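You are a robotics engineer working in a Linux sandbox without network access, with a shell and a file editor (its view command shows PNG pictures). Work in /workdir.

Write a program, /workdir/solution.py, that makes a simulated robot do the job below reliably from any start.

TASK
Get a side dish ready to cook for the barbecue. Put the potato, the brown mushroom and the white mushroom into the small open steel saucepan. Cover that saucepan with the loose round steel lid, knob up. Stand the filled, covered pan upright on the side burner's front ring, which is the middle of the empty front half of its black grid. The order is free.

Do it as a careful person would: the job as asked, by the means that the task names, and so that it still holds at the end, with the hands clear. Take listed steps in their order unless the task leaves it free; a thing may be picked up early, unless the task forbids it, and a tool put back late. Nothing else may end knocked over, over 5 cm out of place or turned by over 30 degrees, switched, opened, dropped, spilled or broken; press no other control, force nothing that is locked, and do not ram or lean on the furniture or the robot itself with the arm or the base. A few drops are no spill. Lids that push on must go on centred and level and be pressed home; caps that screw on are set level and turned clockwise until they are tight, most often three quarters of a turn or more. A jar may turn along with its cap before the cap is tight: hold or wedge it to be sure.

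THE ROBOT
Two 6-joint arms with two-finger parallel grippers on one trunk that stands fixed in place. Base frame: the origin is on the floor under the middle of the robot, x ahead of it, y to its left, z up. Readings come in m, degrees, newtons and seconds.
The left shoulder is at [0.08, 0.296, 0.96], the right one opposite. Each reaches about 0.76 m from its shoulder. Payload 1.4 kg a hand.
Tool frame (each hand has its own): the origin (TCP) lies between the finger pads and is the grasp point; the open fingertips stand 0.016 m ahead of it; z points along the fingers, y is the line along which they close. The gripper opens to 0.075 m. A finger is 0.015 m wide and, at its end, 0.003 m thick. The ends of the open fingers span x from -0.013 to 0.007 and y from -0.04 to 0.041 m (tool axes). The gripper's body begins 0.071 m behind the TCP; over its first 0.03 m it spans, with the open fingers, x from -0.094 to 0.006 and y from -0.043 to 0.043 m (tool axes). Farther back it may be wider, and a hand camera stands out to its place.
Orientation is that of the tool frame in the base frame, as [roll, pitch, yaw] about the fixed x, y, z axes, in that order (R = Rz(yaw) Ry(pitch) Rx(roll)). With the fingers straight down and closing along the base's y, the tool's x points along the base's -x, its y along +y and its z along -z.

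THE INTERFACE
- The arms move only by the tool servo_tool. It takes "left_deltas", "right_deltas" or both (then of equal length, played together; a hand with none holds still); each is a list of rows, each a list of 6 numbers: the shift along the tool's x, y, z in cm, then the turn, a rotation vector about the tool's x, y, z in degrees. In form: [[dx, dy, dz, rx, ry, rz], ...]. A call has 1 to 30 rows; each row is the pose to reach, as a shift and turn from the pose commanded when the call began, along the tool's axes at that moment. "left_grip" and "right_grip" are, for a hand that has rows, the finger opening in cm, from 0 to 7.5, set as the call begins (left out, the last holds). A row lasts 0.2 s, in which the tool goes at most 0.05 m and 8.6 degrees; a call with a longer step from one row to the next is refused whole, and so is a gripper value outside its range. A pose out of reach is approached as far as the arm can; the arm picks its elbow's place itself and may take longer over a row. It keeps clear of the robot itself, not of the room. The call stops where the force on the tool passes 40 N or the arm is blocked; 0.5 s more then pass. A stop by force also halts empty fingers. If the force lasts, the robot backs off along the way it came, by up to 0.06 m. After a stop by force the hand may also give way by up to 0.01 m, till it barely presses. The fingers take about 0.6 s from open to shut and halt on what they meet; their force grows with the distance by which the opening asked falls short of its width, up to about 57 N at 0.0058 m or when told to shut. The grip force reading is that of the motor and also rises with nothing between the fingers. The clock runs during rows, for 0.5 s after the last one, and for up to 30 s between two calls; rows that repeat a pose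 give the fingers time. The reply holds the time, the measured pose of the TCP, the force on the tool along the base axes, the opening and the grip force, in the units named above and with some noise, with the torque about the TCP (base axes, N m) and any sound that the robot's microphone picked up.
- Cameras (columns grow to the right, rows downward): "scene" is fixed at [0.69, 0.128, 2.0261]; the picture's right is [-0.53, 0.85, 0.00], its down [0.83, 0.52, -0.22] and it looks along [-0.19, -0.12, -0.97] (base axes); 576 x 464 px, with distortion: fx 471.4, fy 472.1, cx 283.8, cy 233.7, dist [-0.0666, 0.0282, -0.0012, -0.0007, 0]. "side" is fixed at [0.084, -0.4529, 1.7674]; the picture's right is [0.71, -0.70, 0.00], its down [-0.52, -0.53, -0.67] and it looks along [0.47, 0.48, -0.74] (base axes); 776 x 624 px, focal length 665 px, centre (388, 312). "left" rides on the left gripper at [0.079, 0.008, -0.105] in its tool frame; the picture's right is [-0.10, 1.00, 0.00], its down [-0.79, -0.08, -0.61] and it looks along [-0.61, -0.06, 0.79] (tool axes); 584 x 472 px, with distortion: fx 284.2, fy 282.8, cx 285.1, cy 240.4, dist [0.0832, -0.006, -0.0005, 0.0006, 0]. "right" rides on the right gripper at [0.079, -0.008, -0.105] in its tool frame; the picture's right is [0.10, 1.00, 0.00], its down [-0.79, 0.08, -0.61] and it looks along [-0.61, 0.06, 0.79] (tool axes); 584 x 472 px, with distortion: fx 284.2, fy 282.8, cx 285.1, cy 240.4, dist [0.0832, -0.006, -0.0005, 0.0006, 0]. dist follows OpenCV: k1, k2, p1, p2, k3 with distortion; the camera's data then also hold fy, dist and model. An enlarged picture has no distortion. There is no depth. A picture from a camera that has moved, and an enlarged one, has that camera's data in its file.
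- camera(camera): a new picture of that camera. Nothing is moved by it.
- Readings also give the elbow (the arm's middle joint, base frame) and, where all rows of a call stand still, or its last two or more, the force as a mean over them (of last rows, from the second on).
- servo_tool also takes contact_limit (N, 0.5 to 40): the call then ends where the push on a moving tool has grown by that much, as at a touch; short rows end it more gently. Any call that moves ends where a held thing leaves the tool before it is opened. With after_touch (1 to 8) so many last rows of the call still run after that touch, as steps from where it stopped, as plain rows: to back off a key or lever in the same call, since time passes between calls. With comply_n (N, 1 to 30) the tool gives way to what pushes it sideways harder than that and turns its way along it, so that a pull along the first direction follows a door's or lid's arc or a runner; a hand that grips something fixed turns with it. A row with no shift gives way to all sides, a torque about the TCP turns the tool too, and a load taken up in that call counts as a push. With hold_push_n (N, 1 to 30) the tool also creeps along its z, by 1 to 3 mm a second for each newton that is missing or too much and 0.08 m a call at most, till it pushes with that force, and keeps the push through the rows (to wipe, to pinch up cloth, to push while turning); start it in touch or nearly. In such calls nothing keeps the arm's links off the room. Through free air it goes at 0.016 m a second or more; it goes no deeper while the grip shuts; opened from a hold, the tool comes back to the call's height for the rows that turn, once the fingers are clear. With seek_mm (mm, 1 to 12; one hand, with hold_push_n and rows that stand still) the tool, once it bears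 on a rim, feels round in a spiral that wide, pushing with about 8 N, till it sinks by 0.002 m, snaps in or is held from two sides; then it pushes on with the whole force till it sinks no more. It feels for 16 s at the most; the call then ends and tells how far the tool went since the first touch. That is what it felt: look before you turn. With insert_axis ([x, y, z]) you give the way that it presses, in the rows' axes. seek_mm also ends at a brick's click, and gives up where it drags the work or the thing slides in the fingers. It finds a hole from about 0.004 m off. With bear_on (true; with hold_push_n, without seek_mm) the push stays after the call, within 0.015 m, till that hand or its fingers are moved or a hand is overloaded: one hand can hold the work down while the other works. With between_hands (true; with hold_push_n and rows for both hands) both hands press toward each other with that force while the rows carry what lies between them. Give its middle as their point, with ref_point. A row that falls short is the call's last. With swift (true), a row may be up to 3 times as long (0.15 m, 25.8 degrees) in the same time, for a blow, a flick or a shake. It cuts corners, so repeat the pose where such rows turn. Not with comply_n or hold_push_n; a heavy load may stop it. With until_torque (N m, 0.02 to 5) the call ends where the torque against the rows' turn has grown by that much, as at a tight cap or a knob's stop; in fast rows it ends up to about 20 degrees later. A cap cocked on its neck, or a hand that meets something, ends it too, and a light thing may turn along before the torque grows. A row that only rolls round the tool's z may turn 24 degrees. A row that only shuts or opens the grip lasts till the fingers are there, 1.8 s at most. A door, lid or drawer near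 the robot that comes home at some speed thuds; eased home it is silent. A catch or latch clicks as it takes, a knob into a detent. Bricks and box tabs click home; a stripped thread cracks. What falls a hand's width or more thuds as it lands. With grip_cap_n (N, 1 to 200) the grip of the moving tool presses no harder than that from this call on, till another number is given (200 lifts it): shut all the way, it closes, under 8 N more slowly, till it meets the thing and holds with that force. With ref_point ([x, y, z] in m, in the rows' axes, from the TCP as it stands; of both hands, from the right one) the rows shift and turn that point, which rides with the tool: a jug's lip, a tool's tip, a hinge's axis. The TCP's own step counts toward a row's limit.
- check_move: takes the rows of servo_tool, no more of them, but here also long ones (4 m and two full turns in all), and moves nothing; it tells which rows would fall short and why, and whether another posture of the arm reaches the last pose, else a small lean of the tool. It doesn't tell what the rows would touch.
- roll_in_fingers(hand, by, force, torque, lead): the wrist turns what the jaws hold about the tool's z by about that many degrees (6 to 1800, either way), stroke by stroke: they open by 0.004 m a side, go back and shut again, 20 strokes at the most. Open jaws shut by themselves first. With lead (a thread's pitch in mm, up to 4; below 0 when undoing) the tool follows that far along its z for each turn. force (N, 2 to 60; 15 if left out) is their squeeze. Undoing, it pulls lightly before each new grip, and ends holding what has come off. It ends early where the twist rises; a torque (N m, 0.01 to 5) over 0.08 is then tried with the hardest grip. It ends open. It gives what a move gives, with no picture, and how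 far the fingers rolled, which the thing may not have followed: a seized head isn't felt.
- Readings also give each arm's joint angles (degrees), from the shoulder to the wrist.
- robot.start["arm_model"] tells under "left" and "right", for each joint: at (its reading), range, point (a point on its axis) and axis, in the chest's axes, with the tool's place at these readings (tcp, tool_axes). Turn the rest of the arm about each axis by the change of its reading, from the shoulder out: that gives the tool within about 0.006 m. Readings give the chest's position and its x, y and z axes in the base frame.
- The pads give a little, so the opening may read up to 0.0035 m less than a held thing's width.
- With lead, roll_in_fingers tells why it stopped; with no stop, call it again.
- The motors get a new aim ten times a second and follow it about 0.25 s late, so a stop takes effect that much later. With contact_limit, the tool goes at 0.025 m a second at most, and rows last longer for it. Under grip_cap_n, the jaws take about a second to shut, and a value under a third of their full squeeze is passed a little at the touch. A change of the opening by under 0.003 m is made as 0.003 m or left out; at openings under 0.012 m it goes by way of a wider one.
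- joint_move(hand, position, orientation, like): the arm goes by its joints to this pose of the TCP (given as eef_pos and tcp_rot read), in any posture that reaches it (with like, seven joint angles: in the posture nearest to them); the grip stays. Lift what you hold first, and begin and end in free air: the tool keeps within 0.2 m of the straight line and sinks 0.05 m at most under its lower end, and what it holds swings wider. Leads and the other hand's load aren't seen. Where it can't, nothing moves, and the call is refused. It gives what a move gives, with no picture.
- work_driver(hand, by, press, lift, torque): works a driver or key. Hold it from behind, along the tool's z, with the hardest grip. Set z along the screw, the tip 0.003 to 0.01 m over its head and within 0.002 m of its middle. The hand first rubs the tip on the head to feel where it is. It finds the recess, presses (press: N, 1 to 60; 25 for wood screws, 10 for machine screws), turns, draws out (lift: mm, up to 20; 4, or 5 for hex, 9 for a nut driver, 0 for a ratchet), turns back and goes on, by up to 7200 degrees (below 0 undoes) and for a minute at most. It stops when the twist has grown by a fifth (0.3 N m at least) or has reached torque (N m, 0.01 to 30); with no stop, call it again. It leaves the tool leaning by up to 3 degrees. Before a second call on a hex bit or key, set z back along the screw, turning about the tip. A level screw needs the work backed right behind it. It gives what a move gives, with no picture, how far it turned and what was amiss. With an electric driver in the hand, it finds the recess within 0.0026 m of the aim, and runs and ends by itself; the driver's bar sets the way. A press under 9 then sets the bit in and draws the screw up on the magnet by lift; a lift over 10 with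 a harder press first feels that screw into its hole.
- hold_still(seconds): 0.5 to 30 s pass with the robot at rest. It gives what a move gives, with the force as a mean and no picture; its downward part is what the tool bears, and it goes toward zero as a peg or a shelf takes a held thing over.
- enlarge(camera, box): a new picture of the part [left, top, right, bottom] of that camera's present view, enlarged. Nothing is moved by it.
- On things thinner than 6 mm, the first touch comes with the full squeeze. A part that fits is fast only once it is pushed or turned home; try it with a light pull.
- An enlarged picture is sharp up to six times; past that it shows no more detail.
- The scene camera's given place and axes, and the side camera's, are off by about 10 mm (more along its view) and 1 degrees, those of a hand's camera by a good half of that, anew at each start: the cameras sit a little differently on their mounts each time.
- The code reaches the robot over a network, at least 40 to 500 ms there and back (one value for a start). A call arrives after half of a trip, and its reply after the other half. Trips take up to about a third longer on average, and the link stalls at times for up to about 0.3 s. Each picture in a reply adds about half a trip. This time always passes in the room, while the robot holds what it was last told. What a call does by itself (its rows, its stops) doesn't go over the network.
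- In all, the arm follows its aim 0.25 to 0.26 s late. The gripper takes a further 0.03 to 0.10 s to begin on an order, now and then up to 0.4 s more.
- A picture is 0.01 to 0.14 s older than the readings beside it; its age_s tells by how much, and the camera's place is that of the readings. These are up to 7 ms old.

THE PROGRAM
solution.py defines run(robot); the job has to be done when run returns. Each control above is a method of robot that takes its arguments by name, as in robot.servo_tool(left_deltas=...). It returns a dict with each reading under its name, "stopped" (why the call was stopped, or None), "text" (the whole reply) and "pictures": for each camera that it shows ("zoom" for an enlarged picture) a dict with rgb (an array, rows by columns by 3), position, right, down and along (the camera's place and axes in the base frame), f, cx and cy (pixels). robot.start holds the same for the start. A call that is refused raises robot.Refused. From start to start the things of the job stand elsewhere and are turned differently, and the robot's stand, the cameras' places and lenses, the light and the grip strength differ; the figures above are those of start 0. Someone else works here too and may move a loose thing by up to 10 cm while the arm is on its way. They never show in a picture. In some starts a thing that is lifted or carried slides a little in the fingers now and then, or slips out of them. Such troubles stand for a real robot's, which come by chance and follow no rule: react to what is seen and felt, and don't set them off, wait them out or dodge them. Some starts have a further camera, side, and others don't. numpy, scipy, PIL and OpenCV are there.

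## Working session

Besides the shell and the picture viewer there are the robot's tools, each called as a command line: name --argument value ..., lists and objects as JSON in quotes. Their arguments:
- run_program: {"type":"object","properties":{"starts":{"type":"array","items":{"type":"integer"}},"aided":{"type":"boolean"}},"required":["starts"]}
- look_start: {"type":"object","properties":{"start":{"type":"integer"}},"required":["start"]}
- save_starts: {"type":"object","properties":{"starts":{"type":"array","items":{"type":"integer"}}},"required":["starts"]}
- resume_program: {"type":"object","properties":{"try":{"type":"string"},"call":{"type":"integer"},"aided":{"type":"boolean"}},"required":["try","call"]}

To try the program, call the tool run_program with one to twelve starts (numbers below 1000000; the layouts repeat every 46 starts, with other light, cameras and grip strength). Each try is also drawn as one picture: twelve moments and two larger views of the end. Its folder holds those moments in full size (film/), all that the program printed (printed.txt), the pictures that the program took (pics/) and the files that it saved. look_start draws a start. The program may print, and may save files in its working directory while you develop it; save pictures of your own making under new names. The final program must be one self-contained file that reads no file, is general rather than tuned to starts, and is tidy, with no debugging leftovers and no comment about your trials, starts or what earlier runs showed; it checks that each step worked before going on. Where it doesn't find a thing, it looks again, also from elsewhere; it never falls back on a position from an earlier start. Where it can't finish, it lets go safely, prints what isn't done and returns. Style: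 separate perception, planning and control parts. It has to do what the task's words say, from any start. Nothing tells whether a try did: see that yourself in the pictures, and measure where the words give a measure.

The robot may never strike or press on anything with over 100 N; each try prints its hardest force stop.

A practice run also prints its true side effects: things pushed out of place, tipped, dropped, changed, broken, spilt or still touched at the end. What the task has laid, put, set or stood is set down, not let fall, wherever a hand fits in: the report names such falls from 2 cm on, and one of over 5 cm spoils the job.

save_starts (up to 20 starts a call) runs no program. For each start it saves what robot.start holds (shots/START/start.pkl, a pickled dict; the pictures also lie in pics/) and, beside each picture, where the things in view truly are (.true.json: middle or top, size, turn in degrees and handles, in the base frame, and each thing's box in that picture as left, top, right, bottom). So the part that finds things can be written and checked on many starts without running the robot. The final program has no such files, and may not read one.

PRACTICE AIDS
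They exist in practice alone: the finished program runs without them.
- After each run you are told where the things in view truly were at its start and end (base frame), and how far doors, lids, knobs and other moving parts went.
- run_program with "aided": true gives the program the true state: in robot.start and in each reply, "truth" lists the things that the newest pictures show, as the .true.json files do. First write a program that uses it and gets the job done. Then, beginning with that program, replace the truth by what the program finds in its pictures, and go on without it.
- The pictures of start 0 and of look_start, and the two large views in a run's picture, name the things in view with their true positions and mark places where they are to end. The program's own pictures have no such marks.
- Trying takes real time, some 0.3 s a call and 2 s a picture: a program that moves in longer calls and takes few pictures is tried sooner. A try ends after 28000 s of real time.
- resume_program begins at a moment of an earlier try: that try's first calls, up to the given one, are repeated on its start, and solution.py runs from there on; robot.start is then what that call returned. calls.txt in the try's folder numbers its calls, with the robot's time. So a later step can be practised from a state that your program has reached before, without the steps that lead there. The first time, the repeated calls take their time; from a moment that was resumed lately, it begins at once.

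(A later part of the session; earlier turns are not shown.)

run_program --starts '[1,23,22,35]' --aided true

```text
start 1: the program ran to its end; ended at 855 s after 397 calls; force stops 0; side effects: none; picture: runs/049_start1/film.png
truly, at the start (base frame, m): mushroom middle [0.578, 0.038, 0.942], turned -90.0 degrees; small saucepan middle [0.453, -0.022, 0.986], turned 148.0 degrees; mushroom middle [0.646, -0.005, 0.942], turned -90.0 degrees; potato middle [0.464, -0.236, 0.946], turned 5.0 degrees; small saucepan lid middle [0.529, -0.397, 0.939], turned -68.0 degrees; front ring top [0.783, 0.187, 0.948], turned -122.0 degrees; side burner igniter button middle [0.651, 0.299, 0.828], slid to -0.0 (shut 0.0, open 0.005); rear ring knob middle [0.606, 0.253, 0.766], turned to 0.0 degrees (shut 0.0, open 180.0)
truly, at the end (base frame, m): mushroom middle [0.78, 0.169, 0.972], turned -42.0 degrees; small saucepan middle [0.701, 0.174, 1.014], turned -166.0 degrees; mushroom middle [0.75, 0.205, 0.972], turned -66.0 degrees; potato middle [0.801, 0.22, 0.979], turned 143.0 degrees; small saucepan lid middle [0.782, 0.196, 1.055], turned -19.0 degrees; front ring top [0.783, 0.187, 0.948], turned -122.0 degrees
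truly, parts that move: side burner igniter button slides from 0 (shut) to 5 (open) mm: -0 at the start, -0 to -0 on the way, -0 at the end; rear ring knob turns from 0 (shut) to 180 (open) degrees: 0 at the start, 0 to 0 on the way, 0 at the end; front ring knob turns from 0 (shut) to 180 (open) degrees: 0 at the start, 0 to 0 on the way, 0 at the end; side burner drip tray slides from 0 (shut) to 360 (open) mm: 0 at the start, 0 to 0 on the way, 0 at the end
10 PLAN r P PotatoIntoPan 1
48 PLAN l W MushroomIntoPan 9
95 PLAN l B MushroomIntoPan 10
151 PLAN r L OnPan 1
197 PLAN l S OnRing 6
240 PLAN l L OnPan 3
294 REACH , 1.1099]
left hand out of reach, approached as far as the arm can: row 1 (row 1: the arm is stretched; short by 0.0 m and 4.0 degrees)
right_eef_pos:
301 PLAN l L OnPan 0
357 PLAN l S OnRing 4
397 Done: the filled and covered saucepan stands on the front ring.
cpu 264 clock 853.9 calls 398

start 23: the program ran to its end; ended at 662 s after 310 calls; force stops 0; side effects: none; picture: runs/049_start23/film.png
truly, at the start (base frame, m): mushroom middle [0.559, 0.047, 0.942], turned -45.0 degrees; small saucepan middle [0.512, -0.084, 0.986], turned -167.0 degrees; mushroom middle [0.637, 0.065, 0.942], turned -45.0 degrees; potato middle [0.757, -0.158, 0.946], turned -131.0 degrees; small saucepan lid middle [0.805, -0.349, 0.939], turned 44.0 degrees; front ring top [0.599, 0.297, 0.948], turned -77.0 degrees; side burner igniter button middle [0.425, 0.283, 0.828], slid to -0.0 (shut 0.0, open 0.005); front ring knob middle [0.398, 0.34, 0.761], turned to 0.0 degrees (shut 0.0, open 180.0); rear ring knob middle [0.426, 0.219, 0.766], turned to 0.0 degrees (shut 0.0, open 180.0); side burner drip tray middle [0.604, 0.309,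 0.65], slid to 0.0 (shut 0.0, open 0.36); right igniter button middle [0.204, 0.703, 0.822], slid to -0.0 (shut 0.0, open 0.005)
truly, at the end (base frame, m): mushroom middle [0.559, 0.306, 0.976], turned -53.0 degrees; small saucepan middle [0.512, 0.271, 1.014], turned -161.0 degrees; mushroom middle [0.567, 0.271, 0.996], turned -45.0 degrees; potato middle [0.623, 0.298, 0.978], turned -115.0 degrees; small saucepan lid middle [0.6, 0.299, 1.054], turned 59.0 degrees; front ring top [0.599, 0.297, 0.948], turned -77.0 degrees; side burner igniter button middle [0.425, 0.283, 0.828], slid to -0.0 (shut 0.0, open 0.005); front ring knob middle [0.398, 0.34, 0.761], turned to 0.0 degrees (shut 0.0, open 180.0); rear ring knob middle [0.426, 0.219, 0.766], turned to 0.0 degrees (shut 0.0, open 180.0)
truly, parts that move: side burner igniter button slides from 0 (shut) to 5 (open) mm: -0 at the start, -0 to -0 on the way, -0 at the end; front ring knob turns from 0 (shut) to 180 (open) degrees: 0 at the start, 0 to 0 on the way, 0 at the end; rear ring knob turns from 0 (shut) to 180 (open) degrees: 0 at the start, 0 to 0 on the way, 0 at the end; side burner drip tray slides from 0 (shut) to 360 (open) mm: 0 at the start, 0 to 0 on the way, 0 at the end; right igniter button slides from 0 (shut) to 5 (open) mm: -0 at the start, -0 to -0 on the way, -0 at the end
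12 PLAN r P PotatoIntoPan 30
54 PLAN r P PotatoIntoPan 4
95 PLAN r B MushroomIntoPan 10
144 PLAN l W MushroomIntoPan 14
196 PLAN r L OnPan 67
196 SLIDE 6,71,-90,-26 1.0
220 PLAN r L OnPan 1
268 PLAN l S OnRing 1
310 Done: the filled and covered saucepan stands on the front ring.
cpu 235 clock 661.3 calls 311

start 22: the program ran to its end; ended at 546 s after 256 calls; force stops 0; side effects: none; picture: runs/049_start22/film.png
truly, at the start (base frame, m): mushroom middle [0.524, 0.082, 0.942], turned -45.0 degrees; small saucepan middle [0.477, -0.049, 0.986], turned -167.0 degrees; mushroom middle [0.602, 0.1, 0.942], turned -45.0 degrees; potato middle [0.592, -0.169, 0.946], turned -45.0 degrees; small saucepan lid middle [0.78, -0.207, 0.939], turned -115.0 degrees; front ring top [0.563, 0.333, 0.948], turned -77.0 degrees; side burner igniter button middle [0.39, 0.318, 0.828], slid to -0.0 (shut 0.0, open 0.005); rear ring knob middle [0.39, 0.254, 0.766], turned to 0.0 degrees (shut 0.0, open 180.0); front ring knob middle [0.362, 0.375, 0.761], turned to 0.0 degrees (shut 0.0, open 180.0); side burner drip tray middle [0.568, 0.344, 0.65], slid to 0.0 (shut 0.0, open 0.36); pan support middle [0.732, 0.382, 0.911], turned -77.0 degrees
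truly, at the end (base frame, m): mushroom middle [0.537, 0.356, 0.972], turned -1.0 degrees; small saucepan middle [0.473, 0.309, 1.014], turned -164.0 degrees; mushroom middle [0.529, 0.31, 0.975], turned -43.0 degrees; potato middle [0.588, 0.326, 0.978], turned 71.0 degrees; small saucepan lid middle [0.561, 0.333, 1.054], turned -110.0 degrees; front ring top [0.563, 0.332, 0.948], turned -77.0 degrees; side burner igniter button middle [0.39, 0.318, 0.828], slid to -0.0 (shut 0.0, open 0.005); rear ring knob middle [0.39, 0.254, 0.766], turned to 0.0 degrees (shut 0.0, open 180.0); front ring knob middle [0.362, 0.375, 0.761], turned to 0.0 degrees (shut 0.0, open 180.0)
truly, parts that move: side burner igniter button slides from 0 (shut) to 5 (open) mm: -0 at the start, -0 to -0 on the way, -0 at the end; rear ring knob turns from 0 (shut) to 180 (open) degrees: 0 at the start, 0 to 0 on the way, 0 at the end; front ring knob turns from 0 (shut) to 180 (open) degrees: 0 at the start, 0 to 0 on the way, 0 at the end; side burner drip tray slides from 0 (shut) to 360 (open) mm: 0 at the start, 0 to 0 on the way, 0 at the end
12 PLAN r P PotatoIntoPan 3
50 PLAN r B MushroomIntoPan 7
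100 PLAN l W MushroomIntoPan 10
128 STOP stopped in row 1 (left hand): the held thing left the tool; the commanded pose is now the measured one
152 PLAN r L OnPan 61
152 SLIDE 30,72,-90,0 0.1
176 PLAN r L OnPan 1
221 PLAN l S OnRing 0
256 Done: the filled and covered saucepan stands on the front ring.
cpu 202 clock 544.8 calls 257

start 35: the program ran to its end; ended at 554 s after 261 calls; force stops 0; side effects: none; picture: runs/049_start35/film.png
truly, at the start (base frame, m): mushroom middle [0.524, 0.153, 0.942], turned -45.0 degrees; small saucepan middle [0.477, 0.022, 0.986], turned -167.0 degrees; mushroom middle [0.602, 0.171, 0.942], turned -45.0 degrees; potato middle [0.633, -0.17, 0.946], turned -38.0 degrees; small saucepan lid middle [0.783, -0.283, 0.939], turned -63.0 degrees; front ring top [0.563, 0.403, 0.948], turned -77.0 degrees; rear ring knob middle [0.39, 0.325, 0.766], turned to 0.0 degrees (shut 0.0, open 180.0); front ring knob middle [0.362, 0.446, 0.761], turned to 0.0 degrees (shut 0.0, open 180.0); side burner drip tray middle [0.568, 0.415, 0.65], slid to 0.0 (shut 0.0, open 0.36)
truly, at the end (base frame, m): mushroom middle [0.544, 0.433, 0.972], turned 25.0 degrees; small saucepan middle [0.48, 0.368, 1.014], turned -155.0 degrees; mushroom middle [0.526, 0.392, 0.972], turned 7.0 degrees; potato middle [0.588, 0.403, 0.978], turned 66.0 degrees; small saucepan lid middle [0.563, 0.407, 1.054], turned -52.0 degrees; front ring top [0.563, 0.403, 0.948], turned -77.0 degrees; rear ring knob middle [0.39, 0.325, 0.766], turned to 0.0 degrees (shut 0.0, open 180.0); front ring knob middle [0.362, 0.446, 0.761], turned to 0.0 degrees (shut 0.0, open 180.0)
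truly, parts that move: rear ring knob turns from 0 (shut) to 180 (open) degrees: 0 at the start, 0 to 0 on the way, 0 at the end; front ring knob turns from 0 (shut) to 180 (open) degrees: 0 at the start, 0 to 0 on the way, 0 at the end; side burner drip tray slides from 0 (shut) to 360 (open) mm: 0 at the start, 0 to 0 on the way, 0 at the end; side burner igniter button slides from 0 (shut) to 5 (open) mm: -0 at the start, -0 to -0 on the way, -0 at the end
12 PLAN r P PotatoIntoPan 4
56 PLAN r B MushroomIntoPan 8
109 PLAN l W MushroomIntoPan 11
152 PLAN r L OnPan 46
152 SLIDE 2,72,90,0 0.1
175 PLAN r L OnPan 1
223 PLAN l S OnRing 0
261 Done: the filled and covered saucepan stands on the front ring.
cpu 195 clock 553.5 calls 262
```

```bash
cd /workdir && awk '$1>=186' runs/049_start1/dbg.txt | grep -v -E "replan|way |fingers|settle" | cut -c1-210 | head -90
```

```text
187   look r L62/37(0,0,0) 
188   look s S61/27(0,0,0) L98/45(0,0,0) 
191 LETGO L fall 0
196   look s G92/160(0,0,0) S82/40(0,0,0) L79/85(-1,1,0) 
197   look s G62/7(0,0,0) S80/27(1,1,0) L85/86(0,0,0) 
197 SURVEY est  pan 529,-68,920 y148 | L -3,1,87 | P 15,2,30 | B -23,-24,54 | W -22,22,53 | ring 255,257,28
197 SURVEY true pan 532,-70,920 y148 | M -32,-27,24 top64 t45 | M -37,20,24 top65 t53 | P 15,6,30 top57 t0 | L -5,2,106 top125 t0 | ring 251,257,28
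197 PLAN l S OnRing 6
197   row -96,88,-118 -5,8 [0.48 0.01 0.02 3.05 0.03 0.  ]
200   look l S41/71(0,0,-2) 
201   look s G66/7(0,0,0) S82/113(0,0,0) 
204   look l S63/68(5,3,-1) 
205   look s G66/7(0,0,0) S86/113(0,0,0) 
208   look l S68/58(-1,-1,0) 
211   look l S62/57(-1,-2,0) 
215   look l S63/37(-1,0,0) 
217   look s G75/102(0,0,0) S21/93(0,0,0) ABSENT ['S']
217   look s G66/142(0,0,0) 
221   look s G74/102(0,0,0) S19/94(0,0,0) ABSENT ['S']
221   look s G66/143(0,0,0) 
226   look s G75/95(0,0,0) S20/98(0,0,0) ABSENT ['S']
226   look s G65/138(0,0,0) 
231   look s G73/97(0,0,0) S17/96(0,0,0) ABSENT ['S']
231   look s G63/138(0,0,0) 
233 LETGO S fall 0
239   look s G78/118(0,0,0) S16/126(0,0,0) ABSENT ['S']
239   look s G66/160(0,0,0) 
239   look s S60/126(-7,50,2) 
240   look s G78/100(0,0,0) S13/25(0,0,0) L80/86(0,0,0) ABSENT ['S']
240   look s G74/105(0,0,0) L80/86(0,1,0) 
240   look s S39/54(0,0,0) ABSENT ['S']
240 SURVEY est  pan 774,234,956 y163 | L -4,6,86 | P 13,8,29 | B -17,-26,55 | W -28,18,51 | ring 11,-48,-8
240 SURVEY true pan 778,246,948 y-165 | M 14,-36,24 top58 t48 | M -41,8,24 top64 t46 | P 10,23,31 top67 t13 | L -3,-3,106 top125 t0 | ring 5,-59,0
240 PLAN l L OnPan 3
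240   row 7,90,-1 -4,-3 [ 0.55 -0.25  0.04  0.46  0.01  0.05]
243   look l S37/44(3,2,5) L35/45(1,5,4) 
244   look s G77/100(0,0,0) S6/11(-4,1,0) L79/86(0,0,0) 
248   look l S17/21(0,0,0) L55/23(0,0,0) ABSENT ['S']
248   look l L41/58(-1,-11,-16) 
249   look s G80/96(0,0,0) L81/69(0,0,0) 
254   look l S33/25(0,0,0) L32/7(0,0,0) ABSENT ['S']
254   look l L29/58(0,0,0) ABSENT ['L']
254   look l L48/60(0,0,0) ABSENT ['L']
255   look s G81/95(0,0,0) L87/62(0,0,-1) 
259   look l S83/7(-2,3,2) 
264   look l S88/8(0,2,1) 
266   look l S55/21(0,0,0) L27/25(0,0,0) ABSENT ['L']
266   look l S55/21(1,1,1) 
267   look s G83/90(0,0,0) S36/28(0,1,1) L93/42(0,6,2) 
272   look l S19/7(0,0,0) L45/43(1,0,0) 
273   look s G83/89(0,0,0) S0/13(0,0,0) L96/43(0,1,0) 
278   look l S56/14(0,4,0) L26/14(0,0,0) 
279   look s G81/92(0,0,0) S0/15(0,0,0) L98/43(0,-1,-1) 
283   look l S58/18(0,-1,0) L35/9(0,0,0) 
284   look s G82/93(0,0,0) S5/12(0,0,0) L97/43(0,0,0) 
289   look l S40/11(1,1,0) L47/6(0,0,0) 
290   look s G83/92(0,0,0) S6/19(0,1,0) L96/43(-1,4,1) 
293 LETGO L fall 0
294 REACH , 1.1099]
left hand out of reach, approached as far as the arm can: row 1 (row 1: the arm is stretched; short by 0.0 m and 4.0 degrees)
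right_eef_pos:
300   look s G86/123(0,0,0) S1/40(0,0,0) L80/86(0,0,0) ABSENT ['S']
300   look s G83/128(0,0,0) L80/86(-2,3,0) 
300   look s S38/67(0,0,0) ABSENT ['S']
300    cand S 0.71 768,241,948 y-160
300    cand S 0.48 680,128,948 y-30
300    cand S 0.44 818,-13,920 y-35
300   look s G87/122(0,0,0) S81/40(8,0,0) L80/86(0,0,0) 
301   look s G78/91(0,0,0) S75/24(0,0,0) L79/86(1,0,-1) 
301 SURVEY est  pan 776,242,948 y-161 | L -8,-4,99 | P 8,13,29 | B 5,-33,54 | W -31,-3,53 | ring 9,-56,0
301 SURVEY true pan 776,245,948 y-161 | M 17,-33,24 top58 t48 | M -42,6,24 top64 t46 | P 8,25,31 top67 t13 | L -2,-3,106 top125 t0 | ring 7,-58,0
301 PLAN l L OnPan 0
301   row -10,84,-1 -4,-3 [ 0.43  0.02  0.01 -5.95  0.    0.03]
304   look l S25/69(0,0,0) L64/69(0,0,0) ABSENT ['S']
304   look l L63/69(2,1,-5) 
305   look s G80/101(0,0,0) S64/21(0,0,0) L81/85(0,0,-1) 
310   look l S20/41(0,0,0) L59/49(0,0,0) ABSENT ['S']
310   look l L54/62(0,1,-5) 
311   look s G81/96(0,0,0) S83/16(0,0,0) L86/68(0,0,0) 
313   look l S20/34(0,0,0) L39/46(0,0,0) ABSENT ['S']
313   look l L34/59(0,0,0) ABSENT ['L']
313   look l L37/59(0,0,0) ABSENT ['L']
314   look s G80/95(0,0,0) S78/18(0,0,0) L88/64(0,0,-1) 
317   look l S23/26(0,0,0) L33/39(0,0,0) ABSENT ['S', 'L']
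317   look l L28/53(0,0,0) ABSENT ['L']
318   look s G80/94(0,0,0) S77/20(0,0,0) L90/47(0,0,-1) 
323   look l S28/24(0,0,0) L39/31(0,0,0) ABSENT ['S']
323   look l L30/41(0,0,0) ABSENT ['L']
323   look l L30/40(0,0,0) ABSENT ['L']
325   look l L49/42(4,2,8) 
```

View /workdir/runs/049_start1/film.png

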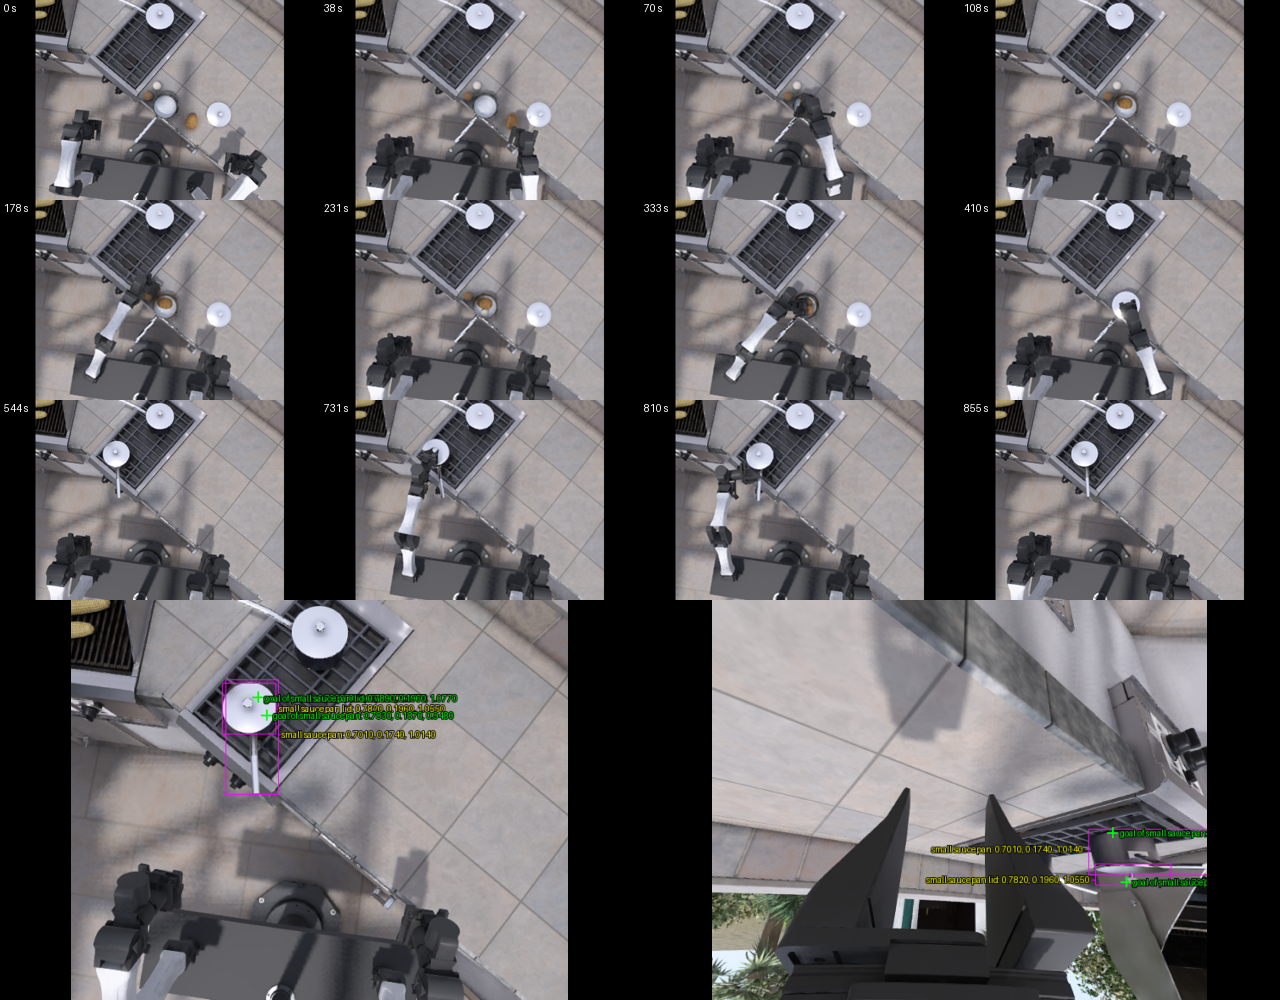

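```bash
cd /workdir && ls && wc -l src/*.py && ls runs | tail -8 && cat dev/stub.py && cat dev/build.py
```

```text
dev
pics
runs
shots
solution.py
src
start0
  171 src/a_geometry.py
  424 src/b_shapes.py
  300 src/c_vision.py
  288 src/d_world.py
  349 src/e_planning.py
  124 src/f_control.py
  340 src/g_job.py
 1996 total
045_start1
046_start0
047_start1
048_start1
049_start1
049_start22
049_start23
049_start35
import sys; sys.path.insert(0,'/workdir/dev')
from wrap import *
def run(robot): guarded(robot,sol.run)
import glob
open('/workdir/dev/sol.py','w').write(''.join(open(f).read() for f in sorted(glob.glob('/workdir/src/*.py'))))
```

```bash
cd /workdir && cat src/g_job.py
```

```text
class Worker:
    """One hand at work: it takes things up and sets them down, guided by the cameras."""
    LOOKOUT = np.array([0, -20, 90, 82, 0, 0]) * DEG
    WORST_COST, HEAVY, SLACK = 150, 5.0, 0.45

    def __init__(self, world, hand):
        self.world, self.hand, self.arm = world, hand, world.arms[hand]
        self.way_out, self.opening = None, Gripper.WIDE
        self.awake = self.at_rest = self.alarmed = False

    def get_ready(self):
        if not self.awake:
            self.wake()
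        elif not self.at_rest:
            self.recover()

    def wake(self):
        """Brings the hand up to its lookout and calibrates its camera."""
        arm, world = self.arm, self.world
        world.calibrate_mount(self.hand, world.robot.start["pictures"][self.hand])
        if arm.pose[2, 3] < 0.97:
            arm.move(drawn_back(self.hand, arm.pose, 0.02, 0.985 - arm.pose[2, 3]), 0.12)
        self.park()
        world.calibrate_mount(self.hand, world.robot.camera(camera=self.hand)["pictures"][self.hand])
        self.awake = True

    def way(self, start, end):
        arm, world = self.arm, self.world
        load = world.things.get(arm.load)
        return plan_way(self.hand, start, end, round(arm.opening, 2), world.standing(), load, arm.grip)[1]

    def park(self, swing=0.0):
        self.arm.bias, self.way_out, self.at_rest = np.zeros(6), None, False
        self.arm.follow(self.way(self.arm.pose, forward(self.hand, self.LOOKOUT + [swing, 0, 0, 0, 0, 0])))
        self.arm.anchor()
        self.at_rest = True

    def step_aside(self, angle):
        """Swings the arm outward about its base, so that it hides other things and sees other things."""
        arm, swing = self.arm, angle if self.hand == "left" else -angle
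        if not arm.load:
            self.park(swing)
        elif arm.weight < self.HEAVY:
            base = shift(*ARM_BASE[self.hand])
            high = lifted(self.hand, arm.pose, 0.01, max(COUNTER + 0.19 - arm.pose[2, 3], 0))
            arm.move(high)
            arm.follow(base @ turn("z", np.linspace(0, swing, 12)) @ inverse(base) @ high)

    def watch(self, name, overhead=False):
        """Corrects the estimates round a thing. A doubt of the hand's camera alone is heeded once."""
        close = self.world.look_at(name, self.hand) if name != "side burner" else None
        above = self.world.look_at(name, "scene") if overhead or close is False else None
        if above is False or close is False and above is None and not self.alarmed:
            self.alarmed = True
            raise Trouble(f"the {name} is not where it was")

    def revise(self, family, row):
        cost, row = replan(family, row)
        if cost > self.WORST_COST:
            raise Trouble(f"the {family.name} cannot be moved as planned")
        return row

    def go(self, pose, speed=0.05):
        self.arm.move(pose, speed)
        self.arm.settle(pose)

    def holds(self, name):
        """Whether the fingers press on something of the thing's width."""
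        return 0.68 < self.arm.opening / self.world[name].width < 1.25 and self.arm.presses(self.SLACK)

    def approach(self, family, row):
        """Brings the hand to the thing in stages, with a look after each; returns the revised row."""
        arm, name = self.arm, family.name

        def stage(fraction):
            target, stand_off = family.poses(row[None])
            return between(stand_off[0], target[0], [fraction])[0]

        self.opening, self.at_rest = family.opening, False
        arm.set_fingers(self.opening)
        way = self.way(arm.pose, stage(0))
        arm.follow(way[:max(np.argmax(norm(way[:, :3, 3] - way[-1, :3, 3]) < 0.08), 2)])
        self.watch(name, overhead=True)
        row = self.revise(family, row)
        arm.follow(self.way(arm.pose, stage(0)))
        arm.settle(stage(0))
        self.watch(name, overhead=True)
        row = self.revise(family, row)
        self.way_out = stage(0)
        for fraction in (0.5, 1):
            self.go(stage(fraction))
            self.watch(name)
        arm.settle(stage(1))
        return row

    def slide(self, slide, row):
        arm, world = self.arm, self.world
        row = self.approach(slide, row)
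        pull = slide.pulls(row[None])[0]
        nip, stand_off = (poses[0] for poses in slide.poses(row[None]))
        arm.set_fingers(0, slide.SQUEEZE)
        if not 0.005 < arm.opening < 0.022:
            raise Trouble("the fingers did not close on the lid")
        world.put(world["lid"].at(pull @ world["lid"].pose), spread(10, 1, 1, 3))
        self.way_out = None
        arm.move(pull @ nip, 0.04)
        arm.set_fingers(self.opening)
        arm.move(pull @ stand_off)
        self.park()

    def transfer(self, transfer, row):
        row = self.approach(transfer, row)
        self.grip(transfer.name)
        self.deliver(transfer.place, transfer.split(row)[1])

    def deliver(self, place, row=None):
        self.at_rest = False
        self.set_down(place, self.carry_to(place, row))
        self.park()
        self.alarmed = False

    def grip(self, name):
        """Closes the fingers, which centres the thing between them."""
        arm, world, thing = self.arm, self.world, self.world[name]
        if thing.soft_width:
            arm.pinch(thing.soft_width)
        else:
            arm.set_fingers(0, thing.squeeze)
        if not self.holds(name):
            raise Trouble(f"the fingers did not close on the {name}")
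        grip = inverse(arm.pose) @ thing.pose
        held_point = min(carry(grip, thing.grip_points(np.linspace(0, 1, 21))), key=norm)
        arm.grip, arm.load = shift(0, -held_point[1], 0) @ grip, name
        world.belief.reset(name, 2.5 * thing.creep)
        world.look_at(name, self.hand)

    def carry_to(self, place, row):
        """Lifts the thing and takes it to the entry of its place; a heavy one without a halt."""
        arm, thing = self.arm, self.world[self.arm.load]
        cost, row = plan(place) if row is None else replan(place, row)
        if cost > 4:
            cost, row = min((cost, row), plan(place), key=lambda option: option[0])
        if cost > self.WORST_COST:
            raise Trouble(f"the {thing.name} cannot be set down as it is held")
        heavy = thing.weight > self.HEAVY
        clear = lifted(self.hand, arm.pose, 0.005, 0.065 if heavy else 0.035)
        way = self.way(clear, place.poses(row[None])[1][0])
        arm.weight, arm.weight_point = thing.weight, carry(arm.grip, thing.weight_point[None])[0]
        self.way_out = None
        arm.follow(np.vstack([between(arm.pose, clear, np.linspace(0, 0.9, 8)), way]), at_once=heavy)
        return row

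    def set_down(self, place, row):
        """Lowers the thing in stages, with a look before each; a heavy one is let go only once it stands."""
        arm, world, name = self.arm, self.world, self.arm.load
        heavy = arm.weight > self.HEAVY

        def stage(fraction):
            release, entry = place.poses(row[None])
            return between(entry[0], release[0], [fraction])[0]

        for fraction in (0, 0.45, 0.75) if heavy else (0, 0.5, 0.85, 1):
            if not self.holds(name):
                raise Trouble(f"the {name} has slipped out")
            self.watch(place.base, overhead=fraction == 0 or not isinstance(place, IntoPan))
            row = self.revise(place, row)
            self.way_out = stage(0)
            self.go(stage(fraction), 0.04)
        self.watch(place.base, overhead=not isinstance(place, IntoPan))
        if heavy:
            arm.weight, arm.bias = 0.0, np.zeros(6)
            arm.move(stage(1), 0.02)
            arm.relax()
        else:
            arm.settle(stage(1))
        self.way_out = place.exits(arm.pose, stage(0))
        self.opening = max(place.opening, arm.opening + place.LOOSENING)
        self.let_go(place.rest_level(world[name].pose))
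        arm.move(self.way_out)

    def let_go(self, level):
        """Opens the fingers; the thing is expected at that level under them."""
        arm, world = self.arm, self.world
        thing = world[arm.load].tumbled()
        arm.load, arm.weight = None, 0.0
        world.put(thing.resting(*thing.position[:2], heading(thing.pose), level - thing.rest_height), thing.unrest)
        if world.knows("saucepan"):
            world.stow_vegetables()
        arm.set_fingers(self.opening)

    def recover(self):
        """After trouble: finds out whether the hand still holds its thing, and backs away."""
        arm, world = self.arm, self.world
        if arm.load:
            thing = world[arm.load]
            arm.wait(1.5)
            if not self.holds(thing.name):
                self.let_go(world.floor_under(thing) + thing.rest_height)
        else:
            arm.relax()
            arm.set_fingers(self.opening)
        way_out, self.way_out = self.way_out, None
        if way_out is not None:
            arm.move(way_out)
        if not arm.load:
            self.park()
        self.at_rest = True

    def put_away(self):
        """Frees the hand: it sets its thing on the counter, or else lowers it where it is."""
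        arm, world = self.arm, self.world
        if arm.load:
            try:
                self.deliver(OnCounter(world, self.hand, arm.load))
            except (Trouble, world.robot.Refused):
                self.recover()
        if arm.load:
            thing = world[arm.load]
            level = world.floor_under(thing) + thing.rest_height
            arm.weight = 0.0
            arm.move(raised(arm.pose, level - thing.position[2]), 0.03)
            self.way_out = arm.pose @ shift(0, 0, -0.06)
            self.let_go(level)
            self.recover()


# ----------------------------------------------------------------------------------------------
# The job
# ----------------------------------------------------------------------------------------------

class Job:
    MOST_STEPS, GOOD_COST, FAIR_COST = 18, 4, 8
    MUSHROOMS = ("brown mushroom", "white mushroom")

    def __init__(self, robot):
        self.world = World(robot, {hand: Arm(robot, hand) for hand in HANDS})
        self.workers = {hand: Worker(self.world, hand) for hand in HANDS}
        self.troubles = (Trouble, robot.Refused)
        self.easings = {"potato": 1, "lid": 3}

    def survey(self):
        """Finds all things; where one is not found, the arms step aside and the hands' cameras help."""
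        world, fresh = self.world, not self.world.knows("side burner")
        for thing in world.standing("side burner"):
            world.belief.loosen(thing.name, spread(2, 0, 0, 2))
        for angle in np.array([0, 25, -20]) * DEG:
            if angle:
                for worker in self.workers.values():
                    worker.step_aside(angle)
            world.search("scene")
            if world.is_standing("saucepan"):
                world.inspect_pan()
            for hand in HANDS:
                if angle and world.unknown():
                    world.search(hand)
            if not world.unknown():
                break
        else:
            raise Trouble("not found: " + ", ".join(world.unknown()))
        if fresh:
            for hand in HANDS:
                world.look_at("saucepan", hand)

    def open_steps(self):
        """What is not done yet, in order: each thing with the kind of its place."""
        world = self.world
        steps = [("potato", PotatoIntoPan), *((name, MushroomIntoPan) for name in self.MUSHROOMS), ("lid", OnPan)]
        steps = [(name, place_kind) for name, place_kind in steps if name not in world.riders]
        if not world.is_standing("saucepan") or norm(world["saucepan"].position - world["side burner"].ring) > 0.02:
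            steps.append(("saucepan", OnRing))
        return steps

    def best_transfer(self, steps):
        """The cost, the row and the family of the best way to do one of some steps; the nearer hand comes first."""
        options = []
        for name, place_kind in steps:
            distances = {hand: norm(self.world[name].position - ARM_BASE[hand]) for hand in HANDS}
            for rank, hand in enumerate(sorted(HANDS, key=distances.get)):
                if (rank == 0 or distances[hand] < 0.8) and all(option[0] > self.GOOD_COST for option in options):
                    transfer = Transfer(self.world, hand, name, place_kind)
                    options.append((*plan(transfer), transfer))
        return min(options, key=lambda option: option[0])

    def ease(self, name, hand, cost):
        """Slides a far lid nearer, or lays an awkward potato better; tells whether it did."""
        worker = self.workers[hand]
        if not self.easings.get(name) or self.world.floor_under(self.world[name]) > COUNTER:
            return False
        if name == "lid" and cost > self.GOOD_COST:
            family, act = Slide(self.world, hand), worker.slide
        elif name == "potato" and cost > self.FAIR_COST:
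            family, act = Transfer(self.world, hand, name, OnCounter), worker.transfer
        else:
            return False
        easing_cost, row = plan(family)
        if easing_cost < cost:
            act(family, row)
            self.easings[name] -= 1
        return easing_cost < cost

    def do_next(self, steps):
        for hand, worker in self.workers.items():
            if worker.arm.load:
                name = worker.arm.load
                return worker.deliver(dict(steps)[name](self.world, hand, name))
        cost, row, transfer = self.best_transfer([step for step in steps if step[1] is steps[0][1]])
        if not self.ease(transfer.name, transfer.hand, cost):
            if cost > Worker.WORST_COST:
                raise Trouble(f"the {transfer.name} is out of reach")
            self.workers[transfer.hand].transfer(transfer, row)

    def run(self):
        for _ in range(self.MOST_STEPS):
            try:
                for worker in self.workers.values():
                    worker.get_ready()
                self.survey()
                if not self.open_steps():
                    print("Done: the filled and covered saucepan stands on the front ring.")
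                    return
                self.do_next(self.open_steps())
            except self.troubles as trouble:
                print(f"Trouble: {trouble}.")
        self.give_up()

    def give_up(self):
        for worker in self.workers.values():
            try:
                worker.get_ready()
                worker.put_away()
            except self.troubles as trouble:
                print(f"Trouble: {trouble}.")
        for name, place_kind in self.open_steps():
            print(f"Not done: the {name} is not {place_kind.words}.")


def run(robot):
    Job(robot).run()
```

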